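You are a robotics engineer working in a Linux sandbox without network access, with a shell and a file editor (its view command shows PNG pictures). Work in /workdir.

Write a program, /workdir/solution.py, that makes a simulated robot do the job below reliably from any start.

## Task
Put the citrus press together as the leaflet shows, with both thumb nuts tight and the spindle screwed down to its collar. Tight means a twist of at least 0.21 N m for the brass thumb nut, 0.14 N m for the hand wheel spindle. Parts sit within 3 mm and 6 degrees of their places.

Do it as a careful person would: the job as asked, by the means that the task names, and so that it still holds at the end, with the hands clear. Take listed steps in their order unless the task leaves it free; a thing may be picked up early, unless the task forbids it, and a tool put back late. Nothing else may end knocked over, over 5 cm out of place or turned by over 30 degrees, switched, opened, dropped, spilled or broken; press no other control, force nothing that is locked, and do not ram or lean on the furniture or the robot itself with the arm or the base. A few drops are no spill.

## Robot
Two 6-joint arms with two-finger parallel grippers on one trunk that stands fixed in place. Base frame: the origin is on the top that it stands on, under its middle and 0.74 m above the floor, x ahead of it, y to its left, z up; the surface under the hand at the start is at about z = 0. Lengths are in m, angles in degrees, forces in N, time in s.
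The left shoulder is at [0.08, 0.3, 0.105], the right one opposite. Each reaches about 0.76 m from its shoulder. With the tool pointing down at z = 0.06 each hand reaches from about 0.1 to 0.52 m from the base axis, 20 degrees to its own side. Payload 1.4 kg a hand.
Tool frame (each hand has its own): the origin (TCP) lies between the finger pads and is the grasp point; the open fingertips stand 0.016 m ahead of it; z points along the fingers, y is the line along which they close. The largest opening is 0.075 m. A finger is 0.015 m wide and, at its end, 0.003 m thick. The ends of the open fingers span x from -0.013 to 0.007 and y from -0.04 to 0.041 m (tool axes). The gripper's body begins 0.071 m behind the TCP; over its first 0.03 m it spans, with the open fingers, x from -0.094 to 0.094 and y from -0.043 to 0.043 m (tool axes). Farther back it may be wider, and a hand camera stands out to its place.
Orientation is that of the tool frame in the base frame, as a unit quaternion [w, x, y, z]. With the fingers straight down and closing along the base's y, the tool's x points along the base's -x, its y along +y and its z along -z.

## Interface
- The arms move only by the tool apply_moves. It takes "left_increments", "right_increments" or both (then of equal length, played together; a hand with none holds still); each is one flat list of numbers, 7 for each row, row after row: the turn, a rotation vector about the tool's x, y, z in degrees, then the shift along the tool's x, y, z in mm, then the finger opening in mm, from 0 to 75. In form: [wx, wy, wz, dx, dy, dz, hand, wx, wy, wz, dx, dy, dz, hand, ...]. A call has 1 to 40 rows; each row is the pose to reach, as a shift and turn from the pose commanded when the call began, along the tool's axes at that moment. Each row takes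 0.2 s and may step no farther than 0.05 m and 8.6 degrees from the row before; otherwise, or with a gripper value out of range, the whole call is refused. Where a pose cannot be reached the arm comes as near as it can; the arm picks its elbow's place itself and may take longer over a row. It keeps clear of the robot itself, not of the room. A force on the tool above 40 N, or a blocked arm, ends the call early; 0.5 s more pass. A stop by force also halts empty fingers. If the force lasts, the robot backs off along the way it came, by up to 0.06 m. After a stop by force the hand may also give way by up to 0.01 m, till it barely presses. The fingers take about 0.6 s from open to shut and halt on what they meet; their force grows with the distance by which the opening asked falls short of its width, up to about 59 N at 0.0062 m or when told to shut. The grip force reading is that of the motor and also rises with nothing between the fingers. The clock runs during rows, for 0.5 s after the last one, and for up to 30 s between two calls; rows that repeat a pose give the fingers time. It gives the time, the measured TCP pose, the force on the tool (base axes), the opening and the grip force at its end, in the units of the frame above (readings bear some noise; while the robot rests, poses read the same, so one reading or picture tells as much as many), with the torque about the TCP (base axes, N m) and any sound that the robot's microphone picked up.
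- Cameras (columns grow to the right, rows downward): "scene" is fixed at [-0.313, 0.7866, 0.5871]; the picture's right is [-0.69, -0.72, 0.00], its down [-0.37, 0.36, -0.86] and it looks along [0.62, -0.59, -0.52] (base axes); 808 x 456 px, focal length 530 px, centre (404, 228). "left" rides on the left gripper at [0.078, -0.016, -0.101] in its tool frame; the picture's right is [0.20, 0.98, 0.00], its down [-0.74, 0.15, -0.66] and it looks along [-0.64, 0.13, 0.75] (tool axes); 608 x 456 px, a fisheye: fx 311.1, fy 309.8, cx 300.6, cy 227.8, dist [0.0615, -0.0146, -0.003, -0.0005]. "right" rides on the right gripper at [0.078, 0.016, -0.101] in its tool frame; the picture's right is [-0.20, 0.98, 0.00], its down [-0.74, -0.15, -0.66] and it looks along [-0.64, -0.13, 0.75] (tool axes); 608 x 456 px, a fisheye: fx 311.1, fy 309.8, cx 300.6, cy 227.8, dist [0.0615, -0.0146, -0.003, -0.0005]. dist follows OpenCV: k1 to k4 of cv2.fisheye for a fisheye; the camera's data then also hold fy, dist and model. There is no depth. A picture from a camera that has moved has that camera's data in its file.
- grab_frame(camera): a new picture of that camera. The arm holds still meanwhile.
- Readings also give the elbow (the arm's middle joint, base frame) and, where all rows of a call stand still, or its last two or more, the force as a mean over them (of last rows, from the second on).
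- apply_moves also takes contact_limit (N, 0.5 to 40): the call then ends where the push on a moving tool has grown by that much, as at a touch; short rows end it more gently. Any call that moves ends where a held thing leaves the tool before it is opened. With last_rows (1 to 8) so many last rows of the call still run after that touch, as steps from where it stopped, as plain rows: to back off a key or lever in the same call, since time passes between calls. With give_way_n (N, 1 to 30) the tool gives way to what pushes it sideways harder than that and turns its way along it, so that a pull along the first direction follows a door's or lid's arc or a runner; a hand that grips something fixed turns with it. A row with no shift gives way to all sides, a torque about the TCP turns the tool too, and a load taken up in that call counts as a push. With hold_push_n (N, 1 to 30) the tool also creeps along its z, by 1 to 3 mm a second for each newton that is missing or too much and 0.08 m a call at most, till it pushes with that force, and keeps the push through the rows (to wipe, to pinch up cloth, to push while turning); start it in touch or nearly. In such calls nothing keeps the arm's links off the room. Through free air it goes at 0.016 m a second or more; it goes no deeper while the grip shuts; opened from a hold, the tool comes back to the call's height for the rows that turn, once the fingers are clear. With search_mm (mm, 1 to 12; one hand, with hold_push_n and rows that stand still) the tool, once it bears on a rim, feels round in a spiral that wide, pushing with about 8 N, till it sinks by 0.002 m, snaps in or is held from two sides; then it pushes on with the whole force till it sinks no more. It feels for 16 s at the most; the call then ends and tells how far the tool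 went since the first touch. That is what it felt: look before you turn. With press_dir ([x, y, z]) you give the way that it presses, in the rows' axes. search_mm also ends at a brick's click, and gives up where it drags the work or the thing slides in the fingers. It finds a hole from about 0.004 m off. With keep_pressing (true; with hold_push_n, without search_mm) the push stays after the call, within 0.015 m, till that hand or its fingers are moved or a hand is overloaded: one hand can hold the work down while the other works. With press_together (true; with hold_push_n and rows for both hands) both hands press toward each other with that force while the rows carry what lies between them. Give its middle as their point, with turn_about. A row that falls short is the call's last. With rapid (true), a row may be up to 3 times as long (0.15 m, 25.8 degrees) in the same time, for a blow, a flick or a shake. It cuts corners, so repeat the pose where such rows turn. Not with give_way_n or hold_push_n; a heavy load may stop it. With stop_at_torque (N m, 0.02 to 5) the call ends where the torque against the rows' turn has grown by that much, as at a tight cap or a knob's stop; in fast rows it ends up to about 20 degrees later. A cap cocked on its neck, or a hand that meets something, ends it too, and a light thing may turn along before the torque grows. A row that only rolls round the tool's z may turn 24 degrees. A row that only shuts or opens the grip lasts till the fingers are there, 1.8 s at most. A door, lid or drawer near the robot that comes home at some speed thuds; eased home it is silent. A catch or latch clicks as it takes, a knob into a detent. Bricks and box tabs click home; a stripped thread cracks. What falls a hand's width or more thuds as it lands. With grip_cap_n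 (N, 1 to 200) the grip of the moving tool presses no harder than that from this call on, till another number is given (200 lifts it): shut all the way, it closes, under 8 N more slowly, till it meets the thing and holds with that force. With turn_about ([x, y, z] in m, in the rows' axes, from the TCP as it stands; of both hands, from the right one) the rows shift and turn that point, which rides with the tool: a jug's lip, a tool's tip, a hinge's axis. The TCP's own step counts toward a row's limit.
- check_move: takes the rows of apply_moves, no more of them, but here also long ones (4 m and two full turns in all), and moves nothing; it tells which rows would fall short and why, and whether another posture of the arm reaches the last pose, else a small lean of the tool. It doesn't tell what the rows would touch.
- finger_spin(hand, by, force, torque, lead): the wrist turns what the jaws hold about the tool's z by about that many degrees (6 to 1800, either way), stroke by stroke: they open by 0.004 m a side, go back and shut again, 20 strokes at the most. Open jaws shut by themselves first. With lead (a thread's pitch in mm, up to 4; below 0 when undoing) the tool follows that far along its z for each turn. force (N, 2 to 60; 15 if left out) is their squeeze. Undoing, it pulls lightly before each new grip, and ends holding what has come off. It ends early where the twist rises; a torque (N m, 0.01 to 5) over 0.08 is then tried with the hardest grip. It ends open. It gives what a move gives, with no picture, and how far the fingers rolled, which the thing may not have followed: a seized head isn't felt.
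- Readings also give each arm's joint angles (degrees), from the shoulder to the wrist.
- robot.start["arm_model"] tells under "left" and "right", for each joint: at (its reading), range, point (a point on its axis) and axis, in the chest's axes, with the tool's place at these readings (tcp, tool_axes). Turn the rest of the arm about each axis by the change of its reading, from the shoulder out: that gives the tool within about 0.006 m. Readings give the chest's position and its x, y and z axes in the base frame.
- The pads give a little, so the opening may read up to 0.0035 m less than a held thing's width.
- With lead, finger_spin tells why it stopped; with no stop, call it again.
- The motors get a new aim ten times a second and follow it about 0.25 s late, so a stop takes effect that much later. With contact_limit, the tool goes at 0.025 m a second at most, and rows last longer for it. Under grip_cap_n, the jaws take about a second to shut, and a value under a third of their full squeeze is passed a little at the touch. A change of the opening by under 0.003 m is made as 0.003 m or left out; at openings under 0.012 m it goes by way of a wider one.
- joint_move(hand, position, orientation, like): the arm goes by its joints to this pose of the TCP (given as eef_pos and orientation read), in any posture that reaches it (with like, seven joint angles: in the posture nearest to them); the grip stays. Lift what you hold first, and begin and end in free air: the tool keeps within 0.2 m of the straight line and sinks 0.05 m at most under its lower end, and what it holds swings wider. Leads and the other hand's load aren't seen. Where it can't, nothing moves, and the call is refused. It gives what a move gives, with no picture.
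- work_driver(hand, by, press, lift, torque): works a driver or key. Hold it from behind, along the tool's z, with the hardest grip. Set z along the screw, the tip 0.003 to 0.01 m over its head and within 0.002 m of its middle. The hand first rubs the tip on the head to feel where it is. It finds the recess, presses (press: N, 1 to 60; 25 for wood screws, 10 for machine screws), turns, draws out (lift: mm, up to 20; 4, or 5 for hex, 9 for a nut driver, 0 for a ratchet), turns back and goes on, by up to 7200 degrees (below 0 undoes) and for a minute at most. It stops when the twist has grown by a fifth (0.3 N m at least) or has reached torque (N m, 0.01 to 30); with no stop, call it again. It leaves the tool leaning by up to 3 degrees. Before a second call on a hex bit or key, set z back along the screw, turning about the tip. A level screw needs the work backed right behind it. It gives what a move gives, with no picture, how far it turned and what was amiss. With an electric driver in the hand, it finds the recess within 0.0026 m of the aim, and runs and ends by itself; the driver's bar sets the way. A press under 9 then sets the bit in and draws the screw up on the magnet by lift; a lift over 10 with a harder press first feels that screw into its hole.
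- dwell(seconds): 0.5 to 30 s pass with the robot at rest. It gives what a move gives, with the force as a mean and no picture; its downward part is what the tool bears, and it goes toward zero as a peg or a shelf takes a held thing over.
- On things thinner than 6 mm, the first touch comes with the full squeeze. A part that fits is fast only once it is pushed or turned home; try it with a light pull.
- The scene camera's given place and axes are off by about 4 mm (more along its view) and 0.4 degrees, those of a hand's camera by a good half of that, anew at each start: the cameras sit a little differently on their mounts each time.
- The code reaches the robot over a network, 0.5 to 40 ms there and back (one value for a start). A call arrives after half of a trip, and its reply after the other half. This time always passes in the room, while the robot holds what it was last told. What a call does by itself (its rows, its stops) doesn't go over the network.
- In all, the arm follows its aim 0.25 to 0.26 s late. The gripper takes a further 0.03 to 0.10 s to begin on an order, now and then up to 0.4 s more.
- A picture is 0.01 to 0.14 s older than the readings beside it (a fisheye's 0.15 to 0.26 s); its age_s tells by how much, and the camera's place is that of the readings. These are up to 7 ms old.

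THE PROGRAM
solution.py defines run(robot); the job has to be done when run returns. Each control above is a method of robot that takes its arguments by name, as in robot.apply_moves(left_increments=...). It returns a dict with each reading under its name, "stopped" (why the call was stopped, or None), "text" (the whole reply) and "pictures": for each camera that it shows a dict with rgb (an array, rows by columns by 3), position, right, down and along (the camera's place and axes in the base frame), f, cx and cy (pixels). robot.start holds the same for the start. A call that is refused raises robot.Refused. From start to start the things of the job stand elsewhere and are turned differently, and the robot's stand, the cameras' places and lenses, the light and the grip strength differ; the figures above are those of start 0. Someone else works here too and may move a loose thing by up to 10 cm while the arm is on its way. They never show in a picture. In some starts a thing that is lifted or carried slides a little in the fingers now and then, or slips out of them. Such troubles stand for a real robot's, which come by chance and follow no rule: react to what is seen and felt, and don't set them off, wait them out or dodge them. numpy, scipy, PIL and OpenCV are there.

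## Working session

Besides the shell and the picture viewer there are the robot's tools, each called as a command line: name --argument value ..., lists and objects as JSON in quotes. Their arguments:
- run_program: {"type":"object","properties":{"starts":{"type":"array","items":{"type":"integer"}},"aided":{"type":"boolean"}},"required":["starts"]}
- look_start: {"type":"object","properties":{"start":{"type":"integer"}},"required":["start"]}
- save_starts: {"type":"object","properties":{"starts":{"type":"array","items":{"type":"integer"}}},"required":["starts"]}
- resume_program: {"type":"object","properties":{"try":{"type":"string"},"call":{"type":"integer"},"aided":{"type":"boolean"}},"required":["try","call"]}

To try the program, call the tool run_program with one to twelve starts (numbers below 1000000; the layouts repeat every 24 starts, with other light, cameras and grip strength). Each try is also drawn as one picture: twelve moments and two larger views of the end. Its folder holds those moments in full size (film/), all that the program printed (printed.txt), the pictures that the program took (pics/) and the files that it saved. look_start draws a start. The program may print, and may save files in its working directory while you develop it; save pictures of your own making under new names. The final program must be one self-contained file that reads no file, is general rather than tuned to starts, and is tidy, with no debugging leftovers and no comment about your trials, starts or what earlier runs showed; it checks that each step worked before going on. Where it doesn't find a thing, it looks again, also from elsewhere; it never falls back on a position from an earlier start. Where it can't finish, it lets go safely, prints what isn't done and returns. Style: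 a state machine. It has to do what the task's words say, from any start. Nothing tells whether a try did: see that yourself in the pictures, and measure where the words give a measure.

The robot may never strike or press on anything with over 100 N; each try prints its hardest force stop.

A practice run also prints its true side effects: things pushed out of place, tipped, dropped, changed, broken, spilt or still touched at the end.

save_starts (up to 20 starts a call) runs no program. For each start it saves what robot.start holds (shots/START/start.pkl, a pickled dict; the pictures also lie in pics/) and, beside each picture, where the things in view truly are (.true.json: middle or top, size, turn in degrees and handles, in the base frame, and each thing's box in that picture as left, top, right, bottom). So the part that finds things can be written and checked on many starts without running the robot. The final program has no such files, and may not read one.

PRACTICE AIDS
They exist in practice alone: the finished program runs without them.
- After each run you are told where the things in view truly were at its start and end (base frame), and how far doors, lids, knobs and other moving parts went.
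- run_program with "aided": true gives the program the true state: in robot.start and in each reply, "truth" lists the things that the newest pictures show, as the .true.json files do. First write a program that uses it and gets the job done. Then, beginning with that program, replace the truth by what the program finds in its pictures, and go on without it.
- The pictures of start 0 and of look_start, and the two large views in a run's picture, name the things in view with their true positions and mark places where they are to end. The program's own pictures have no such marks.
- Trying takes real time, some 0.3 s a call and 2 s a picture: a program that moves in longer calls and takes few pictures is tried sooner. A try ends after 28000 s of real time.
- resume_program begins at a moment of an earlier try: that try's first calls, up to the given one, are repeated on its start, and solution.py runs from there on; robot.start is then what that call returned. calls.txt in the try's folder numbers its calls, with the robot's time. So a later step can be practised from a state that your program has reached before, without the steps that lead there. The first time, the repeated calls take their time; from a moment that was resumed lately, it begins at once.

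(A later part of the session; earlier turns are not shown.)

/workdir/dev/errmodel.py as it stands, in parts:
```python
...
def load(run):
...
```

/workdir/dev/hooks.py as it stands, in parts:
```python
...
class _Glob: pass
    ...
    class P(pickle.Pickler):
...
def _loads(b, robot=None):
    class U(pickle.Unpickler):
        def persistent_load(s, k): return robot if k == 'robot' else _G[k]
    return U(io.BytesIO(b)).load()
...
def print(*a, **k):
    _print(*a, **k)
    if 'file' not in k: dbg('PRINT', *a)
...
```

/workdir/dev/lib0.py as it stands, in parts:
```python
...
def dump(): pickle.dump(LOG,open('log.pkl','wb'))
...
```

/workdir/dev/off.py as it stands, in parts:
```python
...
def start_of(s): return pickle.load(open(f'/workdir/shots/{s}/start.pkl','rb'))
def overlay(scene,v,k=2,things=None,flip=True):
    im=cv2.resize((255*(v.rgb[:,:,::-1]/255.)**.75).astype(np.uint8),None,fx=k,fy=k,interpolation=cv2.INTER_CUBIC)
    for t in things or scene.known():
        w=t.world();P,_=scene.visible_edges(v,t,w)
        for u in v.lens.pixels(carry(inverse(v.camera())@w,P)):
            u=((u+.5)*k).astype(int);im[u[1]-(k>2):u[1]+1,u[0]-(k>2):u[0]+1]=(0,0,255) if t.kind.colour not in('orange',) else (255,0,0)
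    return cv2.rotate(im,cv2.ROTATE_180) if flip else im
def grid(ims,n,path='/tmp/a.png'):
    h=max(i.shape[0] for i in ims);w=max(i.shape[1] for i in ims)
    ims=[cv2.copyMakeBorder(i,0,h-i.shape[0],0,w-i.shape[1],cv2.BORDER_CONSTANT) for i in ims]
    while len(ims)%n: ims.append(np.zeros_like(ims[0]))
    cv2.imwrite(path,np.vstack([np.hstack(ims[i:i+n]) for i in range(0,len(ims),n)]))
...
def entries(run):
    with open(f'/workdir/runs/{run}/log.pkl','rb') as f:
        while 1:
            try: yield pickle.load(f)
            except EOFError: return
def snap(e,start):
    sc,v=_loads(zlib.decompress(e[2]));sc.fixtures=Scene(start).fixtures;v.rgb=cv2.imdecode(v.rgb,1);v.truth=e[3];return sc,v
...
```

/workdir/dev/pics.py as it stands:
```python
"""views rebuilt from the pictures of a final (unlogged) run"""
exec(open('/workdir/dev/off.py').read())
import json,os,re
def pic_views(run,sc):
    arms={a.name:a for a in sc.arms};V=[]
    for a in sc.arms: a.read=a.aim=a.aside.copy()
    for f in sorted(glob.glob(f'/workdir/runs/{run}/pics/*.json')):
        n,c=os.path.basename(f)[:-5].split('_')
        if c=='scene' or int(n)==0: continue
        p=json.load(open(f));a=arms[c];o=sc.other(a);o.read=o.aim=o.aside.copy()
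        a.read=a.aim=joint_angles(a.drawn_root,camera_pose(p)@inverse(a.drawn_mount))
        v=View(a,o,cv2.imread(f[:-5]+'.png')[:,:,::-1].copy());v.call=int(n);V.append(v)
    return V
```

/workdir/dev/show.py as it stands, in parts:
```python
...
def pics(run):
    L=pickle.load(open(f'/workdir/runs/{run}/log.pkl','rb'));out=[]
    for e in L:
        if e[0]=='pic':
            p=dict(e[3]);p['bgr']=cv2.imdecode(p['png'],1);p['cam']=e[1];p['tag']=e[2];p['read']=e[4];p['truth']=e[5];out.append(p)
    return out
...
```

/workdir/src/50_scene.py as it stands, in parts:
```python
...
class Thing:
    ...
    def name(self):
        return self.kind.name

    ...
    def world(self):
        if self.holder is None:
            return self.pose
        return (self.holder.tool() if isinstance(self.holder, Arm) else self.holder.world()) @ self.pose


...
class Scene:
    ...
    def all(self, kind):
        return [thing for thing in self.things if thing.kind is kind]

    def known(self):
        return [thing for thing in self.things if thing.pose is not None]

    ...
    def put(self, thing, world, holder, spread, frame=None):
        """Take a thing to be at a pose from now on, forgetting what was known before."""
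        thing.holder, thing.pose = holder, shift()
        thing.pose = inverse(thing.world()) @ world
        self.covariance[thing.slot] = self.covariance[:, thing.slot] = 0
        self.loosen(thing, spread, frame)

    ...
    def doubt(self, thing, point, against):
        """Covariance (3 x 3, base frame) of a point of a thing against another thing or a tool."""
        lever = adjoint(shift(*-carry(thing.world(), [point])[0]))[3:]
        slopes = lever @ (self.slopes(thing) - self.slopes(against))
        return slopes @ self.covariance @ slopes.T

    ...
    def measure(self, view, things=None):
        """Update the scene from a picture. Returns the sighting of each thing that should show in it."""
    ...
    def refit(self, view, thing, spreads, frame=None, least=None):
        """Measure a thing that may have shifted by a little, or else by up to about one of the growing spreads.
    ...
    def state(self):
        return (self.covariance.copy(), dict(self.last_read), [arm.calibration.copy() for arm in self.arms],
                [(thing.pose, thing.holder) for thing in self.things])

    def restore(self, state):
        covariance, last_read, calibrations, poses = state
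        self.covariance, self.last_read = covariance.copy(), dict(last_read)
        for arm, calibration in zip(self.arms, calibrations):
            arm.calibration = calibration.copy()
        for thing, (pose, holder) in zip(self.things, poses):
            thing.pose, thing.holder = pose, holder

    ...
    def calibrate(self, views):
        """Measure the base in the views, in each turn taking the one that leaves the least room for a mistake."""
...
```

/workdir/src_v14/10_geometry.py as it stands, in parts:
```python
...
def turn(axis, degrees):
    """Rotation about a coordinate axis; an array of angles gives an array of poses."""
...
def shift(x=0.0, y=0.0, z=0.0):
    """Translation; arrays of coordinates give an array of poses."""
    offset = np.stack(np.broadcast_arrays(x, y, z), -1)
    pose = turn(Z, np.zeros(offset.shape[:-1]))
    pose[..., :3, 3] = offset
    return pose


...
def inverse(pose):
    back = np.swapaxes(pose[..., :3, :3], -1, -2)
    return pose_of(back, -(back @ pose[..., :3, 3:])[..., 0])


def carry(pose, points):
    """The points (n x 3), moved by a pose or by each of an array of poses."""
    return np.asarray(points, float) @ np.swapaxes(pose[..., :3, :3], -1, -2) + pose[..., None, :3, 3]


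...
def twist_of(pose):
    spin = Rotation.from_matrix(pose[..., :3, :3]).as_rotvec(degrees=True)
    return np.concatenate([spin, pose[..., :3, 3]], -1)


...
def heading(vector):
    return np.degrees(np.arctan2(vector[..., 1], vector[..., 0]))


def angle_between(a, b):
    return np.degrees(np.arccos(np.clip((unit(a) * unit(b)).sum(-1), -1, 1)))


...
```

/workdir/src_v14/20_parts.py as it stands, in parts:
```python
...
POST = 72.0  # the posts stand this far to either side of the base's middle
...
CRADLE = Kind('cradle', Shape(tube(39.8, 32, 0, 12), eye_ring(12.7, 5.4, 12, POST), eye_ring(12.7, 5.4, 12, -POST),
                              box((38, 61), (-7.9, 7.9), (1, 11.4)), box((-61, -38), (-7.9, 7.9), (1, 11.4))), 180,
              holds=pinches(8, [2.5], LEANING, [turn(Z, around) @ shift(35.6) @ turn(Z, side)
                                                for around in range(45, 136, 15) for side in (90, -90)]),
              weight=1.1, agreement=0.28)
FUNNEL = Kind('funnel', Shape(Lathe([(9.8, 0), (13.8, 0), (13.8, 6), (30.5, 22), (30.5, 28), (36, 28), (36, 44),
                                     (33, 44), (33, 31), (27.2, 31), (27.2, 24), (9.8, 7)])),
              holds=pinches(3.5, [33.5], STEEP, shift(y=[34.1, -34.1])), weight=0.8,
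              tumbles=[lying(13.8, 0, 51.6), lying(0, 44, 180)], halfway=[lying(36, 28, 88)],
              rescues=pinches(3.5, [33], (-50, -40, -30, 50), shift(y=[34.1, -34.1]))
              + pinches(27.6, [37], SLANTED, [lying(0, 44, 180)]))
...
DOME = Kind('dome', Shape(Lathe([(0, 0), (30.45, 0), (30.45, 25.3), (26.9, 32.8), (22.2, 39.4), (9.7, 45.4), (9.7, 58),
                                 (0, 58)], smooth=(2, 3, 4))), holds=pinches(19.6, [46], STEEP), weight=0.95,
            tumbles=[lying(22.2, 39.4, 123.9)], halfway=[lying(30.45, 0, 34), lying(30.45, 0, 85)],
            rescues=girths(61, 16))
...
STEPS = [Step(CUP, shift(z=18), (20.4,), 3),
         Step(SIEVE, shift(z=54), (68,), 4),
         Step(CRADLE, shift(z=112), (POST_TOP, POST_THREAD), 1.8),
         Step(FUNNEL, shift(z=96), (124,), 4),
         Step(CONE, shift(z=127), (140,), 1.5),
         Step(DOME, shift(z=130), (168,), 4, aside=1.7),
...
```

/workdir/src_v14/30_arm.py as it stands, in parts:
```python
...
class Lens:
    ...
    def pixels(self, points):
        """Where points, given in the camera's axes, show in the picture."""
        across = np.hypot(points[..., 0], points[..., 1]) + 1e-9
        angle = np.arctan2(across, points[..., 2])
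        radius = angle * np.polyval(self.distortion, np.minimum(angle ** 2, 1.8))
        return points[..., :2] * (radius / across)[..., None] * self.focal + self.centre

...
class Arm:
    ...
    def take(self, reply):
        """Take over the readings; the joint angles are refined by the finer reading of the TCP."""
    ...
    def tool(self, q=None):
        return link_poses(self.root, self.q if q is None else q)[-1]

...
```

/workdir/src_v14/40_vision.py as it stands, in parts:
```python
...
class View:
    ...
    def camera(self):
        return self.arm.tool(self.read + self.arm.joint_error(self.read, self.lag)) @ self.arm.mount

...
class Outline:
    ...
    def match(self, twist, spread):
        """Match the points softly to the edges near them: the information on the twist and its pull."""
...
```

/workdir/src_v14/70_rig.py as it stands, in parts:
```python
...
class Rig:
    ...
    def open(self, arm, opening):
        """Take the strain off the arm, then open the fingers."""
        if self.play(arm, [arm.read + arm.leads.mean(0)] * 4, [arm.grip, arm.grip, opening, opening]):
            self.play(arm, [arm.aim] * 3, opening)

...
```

```bash
cd /workdir; cat > dev/dome025.py <<'E'
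exec(open('/workdir/dev/pics.py').read())
R={125:((486,36,-34),275,284,(-4,1),(-2,1)),129:((350,85,-133),246,254,(-2,-3),(-1,-2)),120:((307,29,-95),259,264,(-1,-3),(-1,-1))}
ims=[]
for s,(b,hov,chk,d,f) in R.items():
    sc=Scene(start_of(s));V=pic_views(f'025_start{s}',sc)
    B=shift(b[0],b[1])@turn(Z,b[2]);sc.put(sc.base,B,None,[.02,.02,.3,.3,.3,.1])
    sc.calibrate([v for v in V if v.call<60]); 
    for v in V:
        if 60<=v.call<hov: sc.measure(v,[sc.base])
    for st in STEPS[:4]: sc.put(sc.all(st.kind)[0],B@st.seat,sc.base,[.3,.3,.1,1,1,.2] if st.kind is not CRADLE else [.1,.1,.2,.3,.3,.2])
    dome=sc.all(DOME)[0];print(s,'true dome',d,'funnel',f)
    for v in V:
        if not hov<=v.call<chk+140: continue
        v.opening=20 if v.call==hov else 40
        dome.pose=None
        o=sc.measure(v)
        st=sc.state();sc.put(dome,sc.base.world()@STEPS[5].seat,sc.base,[.5,.5,0,3,3,.5 if v.call>hov else 3])
        r=sc.measure(v,[dome]).get(dome)
        if r and r.count>40:
            sd=np.sqrt(np.diag(sc.doubt(dome,(0,0,29),sc.base)))
            print(' ',v.call,v.arm.name[0],'agree %.2f n %d'%(r.agreement,r.count),(carry(dome.world(),[(0,0,29)])[0]-sc.base.world()[:3,3]),'sd',sd,'| fun',(sc.all(FUNNEL)[0].world()-sc.base.world())[:2,3],{t.name[:4]:round(float(x.agreement),2) for t,x in o.items()})
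        if v.call in(hov,chk):
            k=3;u=v.lens.pixels(carry(inverse(v.camera())@dome.world(),[(0,0,10)]))[0];im=overlay(sc,v,k,flip=False);x,y=(u*k).astype(int);x=np.clip(x,330,im.shape[1]-330);y=np.clip(y,250,im.shape[0]-250)
            ims.append(cv2.putText(cv2.rotate(im[y-250:y+250,x-330:x+330],cv2.ROTATE_180).copy(),f'{s} {v.call}',(5,20),0,.6,(0,255,255),2))
        sc.restore(st)
grid(ims,2)
E
python3 dev/dome025.py
```

```text
125 true dome (-4, 1) funnel (-2, 1)
  275 l agree 0.39 n 91 [  2.05   0.08 159.27] sd [0.82 0.82 0.72] | fun [-1.4   0.73] {'base': 0.49, 'siev': 0.53, 'crad': 0.39, 'funn': 0.31}
  284 l agree 0.55 n 83 [ -5.15   0.74 159.22] sd [0.92 0.88 0.43] | fun [-1.33  0.65] {'base': 0.48, 'crad': 0.41, 'funn': 0.27}
  299 l agree 0.54 n 55 [ -4.17   0.55 158.97] sd [1.28 1.1  0.47] | fun [-1.5   0.84] {'base': 0.32, 'crad': 0.29, 'funn': 0.16}
  300 r agree 0.58 n 66 [ -4.05   0.09 158.91] sd [1.26 1.35 0.47] | fun [-1.72  0.92] {'base': 0.54, 'siev': 0.56, 'crad': 0.53, 'funn': 0.25, 'cup': 0.74}
  314 r agree 0.61 n 66 [ -3.83   0.41 158.93] sd [1.25 1.34 0.47] | fun [-1.89  0.98] {'base': 0.46, 'siev': 0.58, 'crad': 0.5, 'funn': 0.24, 'cup': 0.74}
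  315 l agree 0.38 n 52 [ -2.78   1.08 159.02] sd [1.5  1.18 0.47] | fun [-1.86  0.98] {'base': 0.45, 'siev': 0.62, 'crad': 0.38, 'funn': 0.21}
  332 l agree 0.48 n 43 [ -4.48   0.59 158.95] sd [0.94 1.68 0.47] | fun [-1.86  0.98] {'base': 0.5}
  337 l agree 0.46 n 43 [ -4.43   0.46 158.92] sd [0.93 1.68 0.47] | fun [-1.86  0.98] {'base': 0.46}
  347 l agree 0.48 n 45 [ -4.3    0.46 158.88] sd [0.93 1.66 0.47] | fun [-1.86  0.98] {'base': 0.26}
  348 r agree 0.56 n 73 [ -6.7   -0.19 159.19] sd [1.08 1.01 0.44] | fun [-1.86  0.98] {'base': 0.41}
  366 l agree 0.49 n 85 [ -4.31   2.46 159.4 ] sd [0.89 1.02 0.44] | fun [-1.87  0.99] {'base': 0.34, 'crad': 0.15, 'funn': 0.14}
  373 l agree 0.52 n 83 [ -4.4    2.29 159.33] sd [0.9  1.02 0.44] | fun [-1.87  0.99] {'base': 0.31, 'crad': 0.14, 'funn': 0.15}
  386 l agree 0.47 n 73 [ -4.99   2.   159.1 ] sd [0.93 1.07 0.45] | fun [-1.88  0.99] {'base': 0.29, 'crad': 0.16, 'funn': 0.19}
  402 l agree 0.59 n 88 [ -4.14   2.71 158.98] sd [1.29 0.91 0.45] | fun [-1.88  1.  ] {'base': 0.34, 'crad': 0.16, 'funn': 0.13}
  403 r agree 0.55 n 48 [ -5.1    2.3  158.99] sd [1.71 1.74 0.48] | fun [-1.88  1.  ] {'base': 0.38}
  410 r agree 0.60 n 45 [ -5.11   2.38 158.99] sd [1.71 1.74 0.48] | fun [-1.88  1.  ] {'base': 0.35}
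  411 l agree 0.50 n 60 [ -4.08   1.49 158.9 ] sd [1.17 1.31 0.47] | fun [-1.88  0.99] {'base': 0.32, 'crad': 0.09, 'funn': 0.12}
  415 l agree 0.60 n 48 [ -4.46   2.81 158.8 ] sd [1.62 0.88 0.44] | fun [-1.88  0.99] {'base': 0.32}
129 true dome (-2, -3) funnel (-1, -2)
  246 r agree 0.52 n 86 [ -1.96  -0.69 160.2 ] sd [0.93 0.86 0.73] | fun [-0.4  -0.11] {'base': 0.55, 'crad': 0.51, 'funn': 0.35}
  254 r agree 0.64 n 89 [ -2.72  -2.72 158.96] sd [0.94 0.87 0.43] | fun [-0.4  -0.09] {'base': 0.49, 'crad': 0.35, 'funn': 0.29}
  297 r agree 0.62 n 64 [ -1.28  -2.72 159.02] sd [1.15 1.16 0.47] | fun [-0.28 -0.02] {'base': 0.35, 'crad': 0.53, 'funn': 0.27}
  302 r agree 0.62 n 63 [ -1.63  -2.42 159.06] sd [1.16 1.17 0.47] | fun [-0.27 -0.01] {'base': 0.31, 'crad': 0.57, 'funn': 0.29}
  313 r agree 0.22 n 44 [ -0.01   0.   159.  ] sd [3.01 3.01 0.5 ] | fun [-0.26  0.03] {'base': 0.57, 'siev': 0.57, 'crad': 0.46, 'funn': 0.23, 'cup': 0.44}
  333 l agree 0.42 n 84 [ -1.17  -1.92 159.04] sd [0.96 0.81 0.44] | fun [-0.26  0.03] {'base': 0.15, 'crad': 0.3, 'funn': 0.1}
  343 l agree 0.49 n 82 [ -2.14  -1.9  159.05] sd [0.97 0.82 0.45] | fun [-0.29  0.01] {'base': 0.16, 'crad': 0.31, 'funn': 0.11}
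  359 r agree 0.58 n 63 [ -2.78  -2.37 158.96] sd [0.95 1.87 0.47] | fun [-0.37 -0.08] {'base': 0.43, 'siev': 0.63, 'crad': 0.44, 'funn': 0.21}
  367 r agree 0.57 n 64 [ -2.58  -2.47 158.92] sd [0.95 1.86 0.47] | fun [-0.38 -0.09] {'base': 0.41, 'siev': 0.62, 'crad': 0.43, 'funn': 0.23}
  368 l agree 0.44 n 56 [ -1.8  -2.1 159. ] sd [0.85 1.17 0.47] | fun [-0.38 -0.09] {'base': 0.22, 'funn': 0.1}
120 true dome (-1, -3) funnel (-1, -1)
  259 r agree 0.49 n 86 [ -0.55  -1.59 163.6 ] sd [0.74 1.04 0.69] | fun [-0.44  0.04] {'base': 0.5, 'crad': 0.53, 'funn': 0.36}
  264 r agree 0.54 n 88 [ -1.2   -3.29 159.  ] sd [0.78 1.05 0.43] | fun [-0.46 -0.02] {'base': 0.47, 'crad': 0.31, 'funn': 0.24}
  281 l agree 0.54 n 77 [ -1.08  -1.09 159.07] sd [1.02 1.06 0.47] | fun [-0.46 -0.01] {'base': 0.58, 'crad': 0.58, 'funn': 0.14}
  286 l agree 0.54 n 75 [ -1.13  -0.91 159.06] sd [1.03 1.07 0.47] | fun [-0.47 -0.03] {'base': 0.6, 'crad': 0.52, 'funn': 0.14}
  298 l agree 0.46 n 85 [ -1.19  -1.11 159.05] sd [1.07 1.11 0.46] | fun [-0.51 -0.12] {'base': 0.45, 'crad': 0.44, 'funn': 0.28}
  301 r agree 0.39 n 63 [  0.69  -7.11 159.1 ] sd [0.74 1.53 0.41] | fun [-0.51  0.01] {'base': 0.56, 'siev': 0.59, 'crad': 0.54, 'funn': 0.36, 'cup': 0.59}
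  305 r agree 0.55 n 41 [  0.23  -3.67 159.19] sd [0.71 1.33 0.47] | fun [-0.39  0.05] {'base': 0.52, 'siev': 0.86, 'crad': 0.51, 'funn': 0.55, 'cup': 0.56}
  309 r agree 0.59 n 48 [  0.43  -4.51 159.19] sd [0.73 1.79 0.41] | fun [-0.29  0.08] {'base': 0.55, 'siev': 0.56, 'crad': 0.64, 'funn': 0.47, 'cup': 0.57}
  313 r agree 0.55 n 70 [ -0.72  -3.07 159.05] sd [1.11 1.17 0.47] | fun [-0.3   0.06] {'base': 0.4, 'crad': 0.21, 'funn': 0.1}
  322 r agree 0.58 n 84 [ -0.68  -2.43 159.16] sd [1.18 1.24 0.46] | fun [-0.3   0.07] {'base': 0.31, 'crad': 0.19, 'funn': 0.19}
  351 l agree 0.54 n 95 [ -0.05  -1.35 159.04] sd [0.83 0.94 0.44] | fun [-0.3  0.1] {'base': 0.28, 'crad': 0.19, 'funn': 0.16}
  357 l agree 0.55 n 96 [  0.19  -1.08 159.06] sd [0.83 0.95 0.44] | fun [-0.3  0.1] {'base': 0.26, 'crad': 0.17, 'funn': 0.1}
  367 l agree 0.36 n 107 [ -0.34  -1.69 159.  ] sd [0.82 0.99 0.45] | fun [-0.3  0.1] {'base': 0.21, 'crad': 0.18, 'funn': 0.12}
  393 l agree 0.38 n 74 [ -0.84  -1.35 159.01] sd [0.87 1.26 0.46] | fun [-0.33  0.  ] {'base': 0.2, 'crad': 0.34, 'funn': 0.3}
```

View /tmp/a.png

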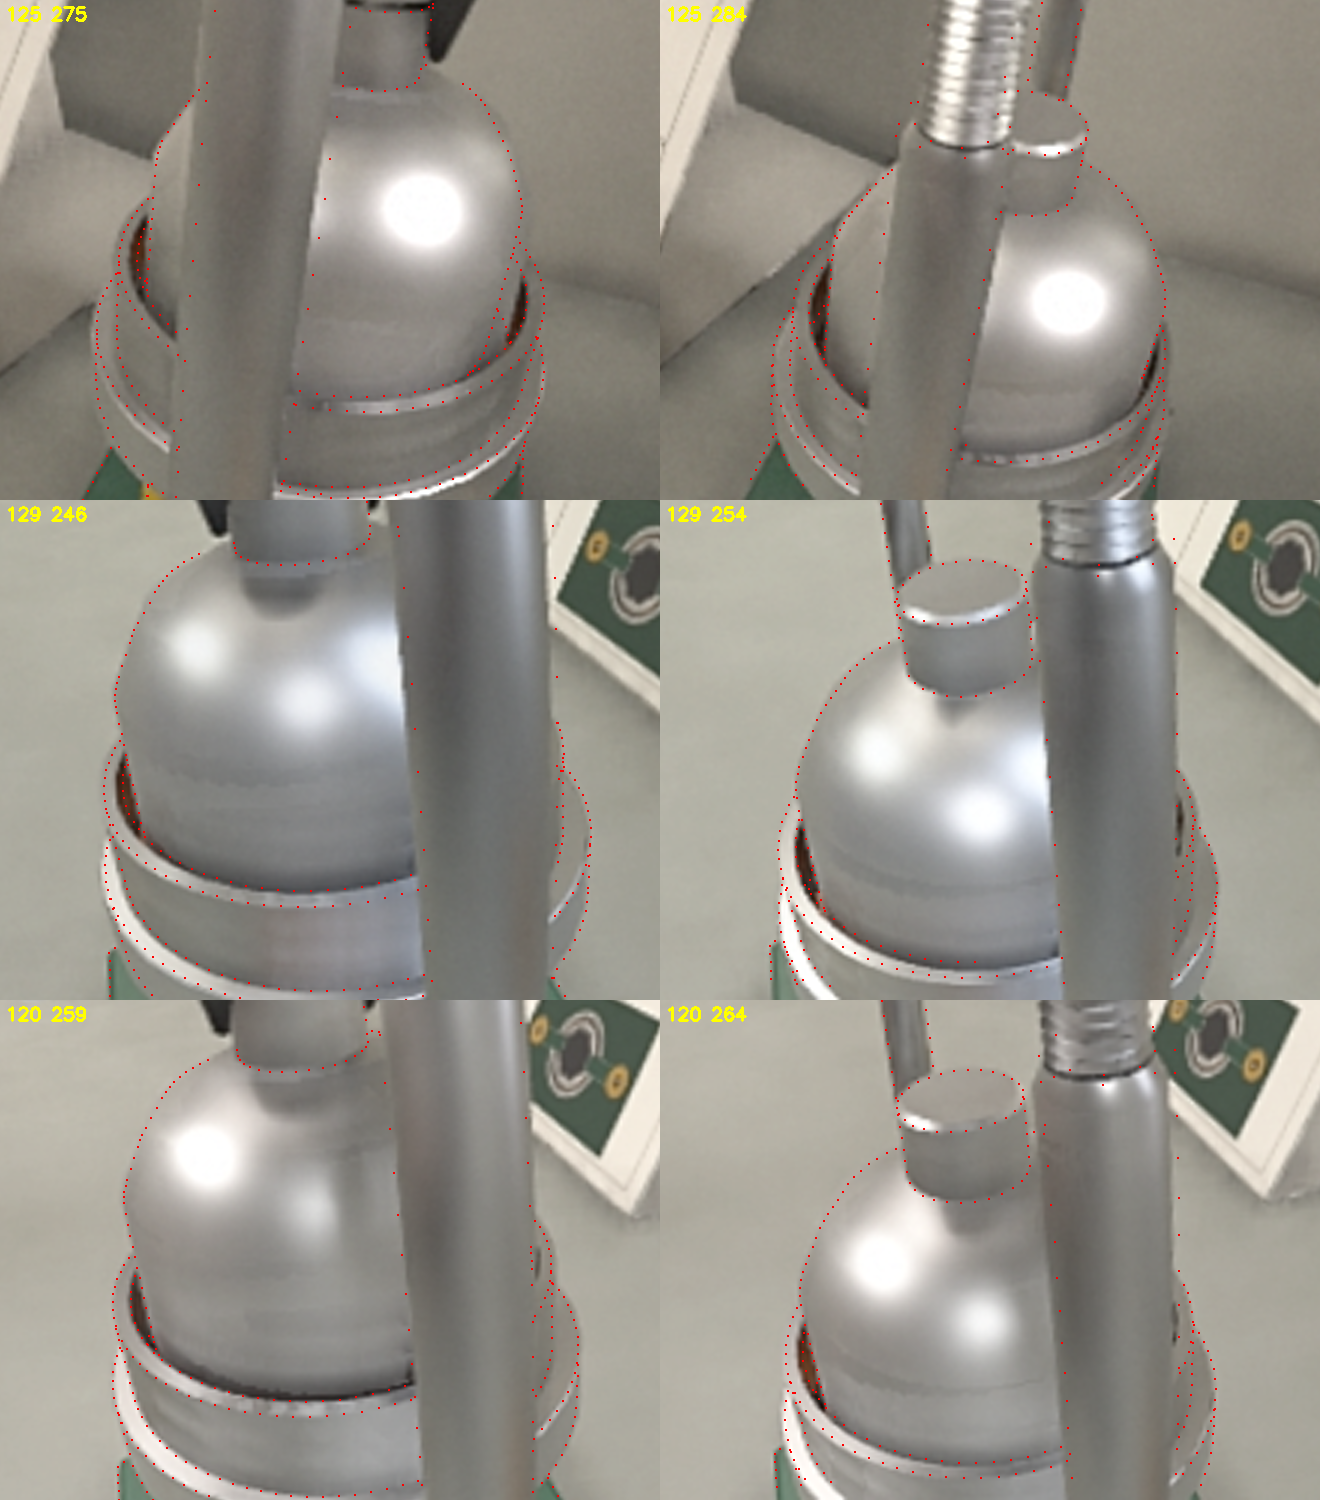

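```bash
cd /workdir; cat > dev/domeset.py <<'E'
"""collect the views round the dome's placing from the logged runs"""
exec(open('/workdir/dev/off.py').read())
import os,re
out={}
for run in sorted(os.listdir('runs')):
    if not re.match('02[1234]',run): continue
    L=[];on=False;st=None;after=0
    for e in entries(run):
        if e[0]=='start': st=e[1]
        if e[0]=='state':
            if e[2]=='line_up':
                j=_loads(zlib.decompress(e[3]))
                if j.errand.thing.kind is DOME: on=True;L=[]
            if on: L.append(e)
            if on and e[2]=='choose': break
        if on and e[0] in('view','call'): L.append(e)
    if L: out[run]=(st,L)
pickle.dump(out,open('/tmp/domeset.pkl','wb'));print(len(out))
E
time python3 dev/domeset.py; cat > dev/dometab.py <<'E'
exec(open('/workdir/dev/off.py').read())
D=pickle.load(open('/tmp/domeset.pkl','rb'))
def T(v,n): 
    t=[t for t in v.truth or [] if t['name']==n];return t[0] if t else None
for run,(st,L) in D.items():
    state=None;row=[];base=None
    for e in L:
        if e[0]=='state':
            state=e[2]
            if state in('release','choose'):
                j=_loads(zlib.decompress(e[3]));d=j.scene.all(DOME)[0];w=d.world();b=j.scene.base.world()
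                if state=='release':
                    a=j.errand.arm;cam=(a.tool()@a.mount)[:3,3];h=heading(cam-b[:3,3]);F=turn(Z,-h)[:3,:3]
                    rel=carry(inverse(b),[cam])[0];post=np.hypot(abs(rel[0])-POST,rel[1])
                    head='%s %s post%3.0f z%3.0f tilt%3.0f'%(run[2:3]+run[9:],a.name[0],post,rel[2],angle_between(a.tool()[:3,2],-np.eye(3)[2]))
                    row.append(('rel',carry(w,[(0,0,0)])[0]-b[:3,3]-[0,0,130],angle_between(w[:3,2],np.eye(3)[2])))
                else: row.append(('seen',carry(w,[(0,0,29)])[0]-b[:3,3]-[0,0,159],None))
        if e[0]=='view':
            sc,v=snap(e,st);t=T(v,'press dome');b=T(v,'press base')
            if b: base=np.array(b['centre'])*1000*[1,1,0]
            if t and state in('lower','check') and base is not None:
                d=sc.all(DOME)[0];tr=np.array(t['centre'])*1000-base-[0,0,159]
                if state=='lower':
                    sc.refit(v,d,[(1.5, 9, 1.5, 4, 0.4, 4)],v.arm.tool()@shift(z=9),.24);sc.measure(v,[x for x in sc.known() if x is not d])
                    row.append(('hov',carry(d.world(),[(0,0,29)])[0]-sc.base.world()[:3,3]-[0,0,159],None))
                row.append(('T',tr,t['tilt']))
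    print(head,' '.join('%s(%.1f %.1f %.0f%s)'%(n,*(F@p),'' if t is None else ' t%.0f'%t) for n,p,t in row[:6]))
E
python3 dev/dometab.py
```

```text
38
148 r post119 z221 tilt 40 hov(1.2 0.4 3) T(1.3 0.6 3 t0) rel(0.7 -0.2 3 t0) T(2.2 0.3 0 t0) seen(2.1 0.5 0)
149 l post 46 z247 tilt 28 hov(-0.4 1.2 3) T(-0.7 1.9 3 t2) rel(0.1 0.6 2 t0) T(1.9 0.7 0 t0) seen(1.3 0.9 -1)
150 r post 96 z246 tilt 28 hov(1.2 -1.3 4) T(-0.2 -1.4 4 t3) rel(-0.1 -0.2 2 t0) T(0.2 1.4 0 t0) seen(1.0 0.8 0)
151 r post137 z247 tilt 28 hov(1.2 -0.3 3) T(1.0 -0.1 2 t2) rel(0.1 -0.7 1 t0) T(0.0 0.0 0 t0) seen(0.7 -0.3 1)
153 l post 57 z223 tilt 39 hov(-0.4 0.8 2) T(0.9 0.4 2 t2) rel(1.6 -0.3 1 t0) T(2.2 -2.3 0 t0) seen(2.6 -1.2 1)
154 l post138 z245 tilt 30 hov(-0.3 -0.2 5) T(0.0 0.0 5 t1) rel(-0.2 0.2 1 t0) T(0.9 1.1 0 t0) seen(1.4 0.5 -0)
155 r post116 z219 tilt 42 hov(0.8 -0.1 3) T(0.9 -0.5 3 t1) rel(-0.2 -0.6 2 t0) T(-0.9 0.5 0 t0) seen(0.2 0.4 0)
162 l post129 z220 tilt 41 hov(1.2 -0.9 5) T(1.5 -1.7 5 t0) rel(0.4 -0.3 2 t0) T(0.2 -2.2 0 t0) seen(0.7 -1.2 0)
165 l post109 z214 tilt 41 hov(1.0 -0.1 3) T(1.0 -0.0 3 t1) rel(-0.1 0.1 1 t0) T(0.0 0.0 0 t0) seen(0.4 -0.1 0)
166 r post118 z218 tilt 42 hov(0.8 -1.1 5) T(1.8 -1.4 6 t1) rel(0.0 0.3 2 t0) T(2.2 -0.0 0 t0) seen(1.9 0.0 -0)
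183 l post 67 z245 tilt 30 hov(1.6 0.9 5) T(1.8 0.9 4 t1) rel(-0.1 -0.4 3 t0) T(0.4 -0.9 0 t0) seen(0.3 -0.4 0)
257 l post123 z247 tilt 28 hov(0.6 0.6 4) T(-0.5 0.9 4 t3) rel(0.6 -0.2 2 t0) T(1.3 1.8 0 t0) seen(2.1 1.2 0)
260 l post 56 z242 tilt 28 hov(0.5 -0.1 4) T(0.0 0.0 4 t1) rel(0.3 0.2 2 t0) T(0.0 1.0 0 t0) seen(0.2 0.8 0)
264 l post 97 z223 tilt 41 hov(-0.3 -0.7 5) T(0.0 0.0 5 t0) rel(0.2 0.1 3 t0) T(-1.2 2.9 0 t0) seen(-0.7 2.0 0)
269 r post137 z220 tilt 41 hov(1.6 -0.6 3) T(2.0 -0.4 3 t1) rel(-0.2 -0.1 3 t0) T(0.0 0.0 0 t0) seen(0.4 -0.2 0)
276 l post 50 z250 tilt 28 hov(-0.1 -1.4 3) T(-1.1 -1.9 2 t3) rel(0.7 -0.3 2 t0) T(-1.0 -1.0 0 t0) seen(0.2 -0.1 1)
354 l post135 z251 tilt 28 hov(0.3 0.9 5) T(-1.1 0.9 4 t3) rel(0.1 0.2 2 t0) T(0.0 0.0 0 t0) seen(0.8 -0.2 0)
358 r post120 z248 tilt 27 hov(1.1 -1.6 4) T(1.0 -2.0 4 t2) rel(0.2 0.4 1 t0) T(-0.0 -1.0 0 t0) seen(0.5 -0.1 1)
361 r post 69 z220 tilt 40 hov(1.5 -1.0 5) T(1.7 -1.4 5 t1) rel(-0.6 0.2 0 t0) T(1.3 -0.5 0 t0) seen(1.1 0.0 -0)
364 l post116 z221 tilt 40 hov(2.6 0.6 4) T(2.8 0.5 3 t1) rel(0.4 -0.5 2 t0) T(1.1 1.6 0 t0) seen(1.1 0.8 0)
367 r post 50 z247 tilt 28 hov(-0.4 -0.5 1) T(-0.5 -0.9 1 t3) rel(1.2 -0.3 2 t0) T(0.0 0.0 0 t0) seen(0.7 -0.6 1)
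368 l post136 z242 tilt 30 hov(1.2 -0.9 5) T(1.1 -0.9 4 t0) rel(0.3 0.2 2 t0) T(1.0 0.1 0 t0) seen(1.2 0.2 1)
373 l post 49 z243 tilt 30 hov(1.6 -0.2 2) T(1.2 -0.8 0 t1) rel(-0.0 0.2 1 t0) T(0.0 0.0 0 t0) seen(-0.3 0.1 1)
377 l post 58 z225 tilt 38 hov(0.1 0.4 3) T(1.3 -0.5 3 t2) rel(0.3 0.4 3 t0) T(1.3 -0.5 0 t0) seen(2.5 0.1 1)
379 r post111 z218 tilt 41 hov(1.0 0.8 2) T(1.4 0.3 2 t1) rel(-0.4 0.0 1 t0) T(-0.9 0.5 0 t0) seen(0.2 0.9 0)
386 l post141 z243 tilt 30 hov(1.7 0.1 5) T(1.0 -0.0 4 t3) rel(0.1 -0.7 2 t0) T(-1.0 0.0 0 t0) seen(0.2 -0.0 1)
4100 l post 65 z246 tilt 28 hov(0.3 -1.2 4) T(-0.3 -1.0 4 t2) rel(-0.3 -0.4 2 t0) T(0.7 -1.2 0 t0) seen(1.5 -0.4 0)
4101 l post 57 z223 tilt 40 hov(0.9 -0.9 4) T(0.9 -1.8 4 t1) rel(0.4 0.3 3 t0) T(2.2 0.0 0 t0) seen(2.4 1.2 -0)
4107 l post 53 z241 tilt 30 hov(1.9 0.0 4) T(1.4 -0.3 4 t1) rel(-0.2 -0.7 3 t0) T(2.5 -1.9 0 t0) seen(1.5 -1.6 -0)
456 l post117 z247 tilt 28 hov(0.3 -0.9 4) T(0.0 0.0 4 t3) rel(-0.0 -0.9 2 t0) T(1.2 -0.7 0 t0) seen(1.1 -0.9 0)
472 r post 62 z230 tilt 38 hov(-0.1 0.3 3) T(0.9 0.3 3 t2) rel(0.0 0.3 3 t0) T(2.8 1.0 0 t0) T(2.8 1.0 0 t0) T(2.8 1.0 0 t0)
474 r post 96 z247 tilt 28 hov(0.5 0.2 3) T(-0.6 0.8 4 t3) rel(0.5 -0.5 2 t0) T(0.8 0.6 0 t0) seen(1.6 0.2 0)
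475 r post104 z246 tilt 28 hov(0.8 0.8 3) T(0.6 0.8 3 t2) rel(-0.2 0.4 1 t0) T(1.4 0.3 0 t0) seen(1.3 -0.1 0)
484 l post 59 z219 tilt 41 hov(1.3 -0.5 5) T(1.0 0.1 4 t0) rel(-0.0 -0.3 3 t0) T(1.1 -0.9 0 t0) seen(0.7 -1.0 1)
489 l post140 z218 tilt 41 hov(0.5 -0.4 4) T(0.9 -0.4 4 t1) rel(0.6 -0.3 1 t0) T(0.9 -0.4 0 t0) seen(1.8 -0.5 0)
490 r post116 z225 tilt 39 hov(-0.1 -1.3 4) T(0.9 -1.8 5 t1) rel(0.2 0.2 2 t0) T(2.7 -0.9 0 t0) seen(2.2 -0.1 0)
491 r post 56 z228 tilt 38 hov(0.7 -1.8 1) T(0.6 -2.1 2 t2) rel(0.0 0.7 2 t0) T(2.1 0.6 0 t0) seen(1.2 0.0 -1)
494 r post109 z224 tilt 39 hov(0.5 -1.1 2) T(0.5 -0.9 3 t2) rel(0.4 0.2 1 t0) T(2.2 0.1 0 t0) seen(1.7 0.5 0)
real	0m4.865s
user	0m1.531s
sys	0m2.979s
```

```bash
cd /workdir; cat > dev/domerel.py <<'E'
exec(open('/workdir/dev/off.py').read())
D=pickle.load(open('/tmp/domeset.pkl','rb'))
for run,(st,L) in D.items():
    if not any(run.endswith('start'+k[1:]) and run[2]==k[0] for k in sys.argv[1:]): continue
    j=[_loads(zlib.decompress(e[3])) for e in L if e[0]=='state' and e[2]=='release'][0];a=j.errand.arm;d=j.errand.thing;b=j.scene.base.world()
    cam=(a.tool()@a.mount)[:3,3];F=turn(Z,-heading(cam-b[:3,3]))[:3,:3];P=d.pose.copy();print(run,'load pose in tool',twist_of(P@inverse(j.errand.grasped)).round(1))
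    on=False
    for e in L:
        if e[0]=='state': on|=e[2]=='lower';on and print('  ',e[2])
        if e[0]=='view' and on:
            t=[t for t in e[3] if t['name']=='press dome'];bb=[t for t in e[3] if t['name']=='press base']
            if t and bb: print('      true',F@((np.array(t[0]['centre'])-np.array(bb[0]['centre'])*[1,1,0])*1000-[0,0,159]),t[0]['tilt'])
        if e[0]=='call' and on and e[2]=='apply_moves':
            a.take(e[4]);a.aim=a.read;w=a.tool()@P;rows=np.reshape(e[3][a.name+'_increments'],(-1,7)) if a.name+'_increments' in e[3] else None
            if rows is not None: print('    ',e[1],len(rows),'mid',F@(carry(w,[(0,0,29)])[0]-b[:3,3]-[0,0,159]),'knob',F@(carry(w,[(0,0,52)])[0]-b[:3,3]-[0,0,182]),'open %.1f'%a.opening,'read',a.read.round(2),'F',F@a.force)
E
python3 dev/domerel.py 264 153 472 490 4107 162 | cut -c1-200; grep -n "def gape" -A4 src/*.py
```

```text
021_start53 load pose in tool [-0.6 -1.3  0.6  0.6  0.1  0.5]
   lower
     221 9 mid [-1.59  0.07 29.99] knob [-1.59  0.11 29.99] open 18.5 read [-30.61  32.75  44.45  64.97  -1.9    1.  ] F [-4.11  0.66  4.  ]
     222 13 mid [-0.84  0.12  1.52] knob [-0.86  0.11  1.52] open 18.5 read [-30.62  28.79  57.67  55.77  -1.97   0.91] F [-5.99  0.18  2.5 ]
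      true [0.9  0.44 2.  ] 2
     224 3 mid [-1.27 -0.31 -0.17] knob [-1.28 -0.25 -0.17] open 18.5 read [-30.6   28.71  58.2   55.29  -2.     1.2 ] F [ 5.54 -0.18 -4.3 ]
     225 3 mid [-1.04  0.4   0.33] knob [-1.04  0.44  0.33] open 18.5 read [-30.7   28.66  58.17  55.33  -1.9    1.  ] F [-8.32  0.37  3.7 ]
     226 3 mid [-0.39  0.12 -0.09] knob [-0.45  0.16 -0.09] open 18.5 read [-30.67  28.67  58.17  55.49  -1.89   1.  ] F [-4.69  0.93  2.1 ]
     227 3 mid [ 0.8  -1.68  1.76] knob [ 0.72 -1.7   1.76] open 18.5 read [-30.4   28.5   57.99  55.89  -2.1    1.  ] F [ 5.55  0.5  -3.2 ]
     228 3 mid [ 1.41 -0.17  1.06] knob [ 1.39 -0.13  1.06] open 18.5 read [-30.63  28.1   58.83  55.32  -1.98   1.11] F [ 1.29 -0.59 -3.1 ]
   release
     229 4 mid [ 2.83 -0.27 -0.38] knob [ 2.67 -0.2  -0.38] open 28.3 read [-30.65  28.06  59.06  55.48  -1.98   1.2 ] F [ 3.4   0.56 -2.4 ]
     230 5 mid [ 1.86 -0.63 32.23] knob [ 1.79 -0.54 32.23] open 28.3 read [-30.56  32.21  44.68  65.46  -1.99   1.3 ] F [-6.44  0.18  4.3 ]
   check
      true [ 2.22 -2.25  0.  ] 0
   choose
021_start62 load pose in tool [-0.2  0.6  0.   0.3 -0.3 -0.5]
   lower
     202 8 mid [ 1.62 -0.39 34.6 ] knob [ 1.5  -0.35 34.6 ] open 18.6 read [-19.2  -24.66 105.16  61.62  22.11 -25.5 ] F [ 0.11 -0.26 -2.4 ]
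     203 8 mid [ 0.99 -0.74  5.12] knob [ 0.86 -0.72  5.12] open 18.6 read [-19.03 -26.84 113.41  55.54  22.08 -25.5 ] F [ 0.37 -0.15 -0.3 ]
      true [ 1.46 -1.69  5.  ] 0
     205 3 mid [ 0.19 -0.2   2.47] knob [ 0.21 -0.18  2.47] open 18.6 read [-19.23 -27.13 114.36  54.59  22.38 -25.5 ] F [-0.24  0.21 -1.1 ]
   release
     206 4 mid [ 0.22 -0.48  2.28] knob [ 0.21 -0.47  2.28] open 28.6 read [-19.12 -27.14 114.38  54.61  22.29 -25.5 ] F [ 1.45 -1.47 -1.9 ]
     207 5 mid [-1.69 -0.57 31.21] knob [-1.6  -0.61 31.21] open 28.6 read [-18.79 -25.02 106.49  60.01  22.21 -25.2 ] F [ 0.78 -1.51 -2.6 ]
   check
      true [ 0.16 -2.23  0.  ] 0
   choose
022_start64 load pose in tool [ 0.1  0.5 -0.  -0.3  0.  -0.2]
   lower
     206 8 mid [-0.06 -1.4  34.1 ] knob [-0.2  -1.39 34.1 ] open 18.5 read [-38.65  10.21  77.    56.39  -6.28   6.31] F [-1.66 -0.35 -0.1 ]
     207 14 mid [-0.29 -0.73  5.11] knob [-0.4  -0.69  5.11] open 18.5 read [-38.79   8.59  85.7   49.21  -6.2    6.3 ] F [-3.89 -0.65  2.7 ]
      true [0. 0. 5.] 0
     209 3 mid [-0.81 -0.78  1.48] knob [-0.8  -0.74  1.48] open 18.5 read [-38.76   8.27  87.06  47.88  -6.29   6.4 ] F [-1.42  0.76 -0.6 ]
     210 3 mid [0.18 0.15 3.31] knob [0.25 0.06 3.31] open 18.5 read [-38.7    7.96  87.09  48.01  -6.7    6.4 ] F [ 3.05 -0.05 -3.2 ]
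   release
     211 4 mid [0.91 0.42 2.76] knob [0.92 0.37 2.76] open 28.6 read [-38.75   7.95  87.13  48.15  -6.68   6.5 ] F [-0.33 -0.54  1.5 ]
     212 8 mid [ 0.59  0.51 33.2 ] knob [ 0.63  0.44 33.2 ] open 28.6 read [-38.74   9.5   78.28  55.38  -6.71   6.5 ] F [-0.46  0.4  -0.1 ]
   check
      true [-1.16  2.94  0.  ] 0
   choose
024_start107 load pose in tool [ 0.3 -0.6 -0.2  0.7 -0.  -1.2]
   lower
     226 9 mid [ 1.36 -0.02 33.48] knob [ 1.04 -0.08 33.48] open 18.6 read [-33.31 -26.09 101.42  72.21  -4.61   9.1 ] F [-0.83  0.53  0.6 ]
     227 14 mid [1.82 0.02 3.9 ] knob [ 1.61 -0.09  3.9 ] open 18.6 read [-33.26 -29.27 110.43  66.09  -4.77   9.11] F [-0.89  1.33 -0.4 ]
      true [ 1.39 -0.28  4.  ] 1
     229 3 mid [ 0.31 -0.44  2.44] knob [ 0.31 -0.36  2.44] open 18.6 read [-33.67 -29.63 111.11  65.24  -4.18   9.01] F [ 2.44 -0.41 -5.3 ]
     230 3 mid [-0.27 -0.34  2.71] knob [-0.22 -0.29  2.71] open 18.6 read [-33.57 -29.63 111.1   65.13  -4.38   9.21] F [ 1.25  0.11 -3.3 ]
   release
     231 4 mid [-0.22 -0.01  2.6 ] knob [-0.16  0.    2.6 ] open 28.5 read [-33.57 -29.66 111.14  65.1   -4.48   9.21] F [-0.36 -0.72 -1.1 ]
     232 5 mid [-0.07  0.42 30.65] knob [-0.21  0.41 30.65] open 28.5 read [-33.5  -26.58 102.54  71.12  -4.6    9.3 ] F [ 0.58 -0.69 -0.7 ]
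   check
      true [ 2.5  -1.94  0.  ] 0
   choose
024_start72 load pose in tool [ 0.1 -2.2  0.3  0.7  0.5 -0.5]
   lower
     295 8 mid [ 0.29  0.32 32.  ] knob [ 0.14  0.22 32.  ] open 18.2 read [ 46.73  13.21  71.31  65.3   18.51 -26.2 ] F [-3.11  1.54  2.4 ]
     296 14 mid [-0.11  0.36  3.06] knob [-0.17  0.34  3.06] open 18.2 read [ 46.65  11.12  80.82  57.71  18.78 -26.1 ] F [-1.68  1.41  0.  ]
      true [0.94 0.34 3.  ] 2
   release
     298 4 mid [0.38 0.4  2.71] knob [0.27 0.38 2.7 ] open 28.1 read [ 46.63  11.18  80.77  57.88  18.77 -26.21] F [ 1.64 -1.   -2.4 ]
     299 8 mid [ 0.61  0.72 33.4 ] knob [ 0.5   0.74 33.4 ] open 28.1 read [ 46.52  13.29  70.91  65.62  18.81 -26.1 ] F [-1.08  0.35  0.5 ]
   check
      true [2.82 1.02 0.  ] 0
     301 10 mid [19.28 48.68  7.  ] knob [14.48 52.13  6.23] open 74.9 read [ 40.6   29.03  51.05  81.74  13.6  -16.1 ] F [ 0.33 -1.8   0.7 ]
      true [2.82 1.02 0.  ] 0
     303 15 mid [-1.9  -9.42 14.97] knob [ -6.54 -20.04  11.84] open 74.9 read [ 70.47  15.63  79.21  58.29 -43.8    9.9 ] F [-2.56 -0.28  2.4 ]
      true [2.82 1.02 0.  ] 0
   recover
     305 4 mid [-1.41 -9.05 14.55] knob [ -6.11 -19.67  11.4 ] open 74.9 read [ 70.41  15.68  79.2   58.41 -43.8    9.9 ] F [ 1.16  0.31 -1.  ]
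     306 31 mid [ 730.65 -141.65  161.32] knob [ 727.84 -142.11  161.14] open 74.9 read [-108.82   -0.56   56.11   82.38   -0.41    0.1 ] F [-2.55  2.06 -5.6 ]
   choose
024_start90 load pose in tool [ 0.5 -0.8 -0.2  0.2  0.3  0.1]
   lower
     214 8 mid [-0.2   0.47 32.51] knob [-0.2   0.37 32.51] open 18.4 read [70.02 27.73 51.12 60.1   1.81  3.  ] F [ 2.37 -0.05 -2.8 ]
     215 14 mid [-0.25 -0.32  4.63] knob [-0.18 -0.36  4.63] open 18.4 read [70.09 24.39 62.98 51.38  2.    3.  ] F [ 4.7  -0.45 -4.5 ]
      true [ 0.89 -1.79  5.  ] 1
     217 3 mid [-0.91  0.14  2.91] knob [-0.82  0.2   2.91] open 18.4 read [69.91 24.32 63.53 50.82  2.3   3.  ] F [-2.95 -0.58  0.6 ]
     218 3 mid [-0.04  0.84  2.15] knob [-0.05  0.83  2.15] open 18.4 read [69.92 24.36 63.53 51.06  2.11  3.  ] F [ 5.1   0.76 -3.6 ]
   release
     219 4 mid [0.7  0.74 1.78] knob [0.64 0.71 1.78] open 28.4 read [69.95 24.33 63.59 51.17  2.08  3.  ] F [-0.45 -1.12  0.3 ]
     220 5 mid [-0.24 -0.4  33.56] knob [-0.22 -0.39 33.56] open 28.4 read [69.97 27.8  50.79 60.28  2.19  3.  ] F [-6.31 -1.25  5.7 ]
   check
      true [ 2.68 -0.9   0.  ] 0
   choose
src/60_planner.py:33:def gape(width):
src/60_planner.py-34-    """How wide the fingers open round a part."""
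src/60_planner.py-35-    return min(max(width + 9, 17), OPEN)
src/60_planner.py-36-
src/60_planner.py-37-
```

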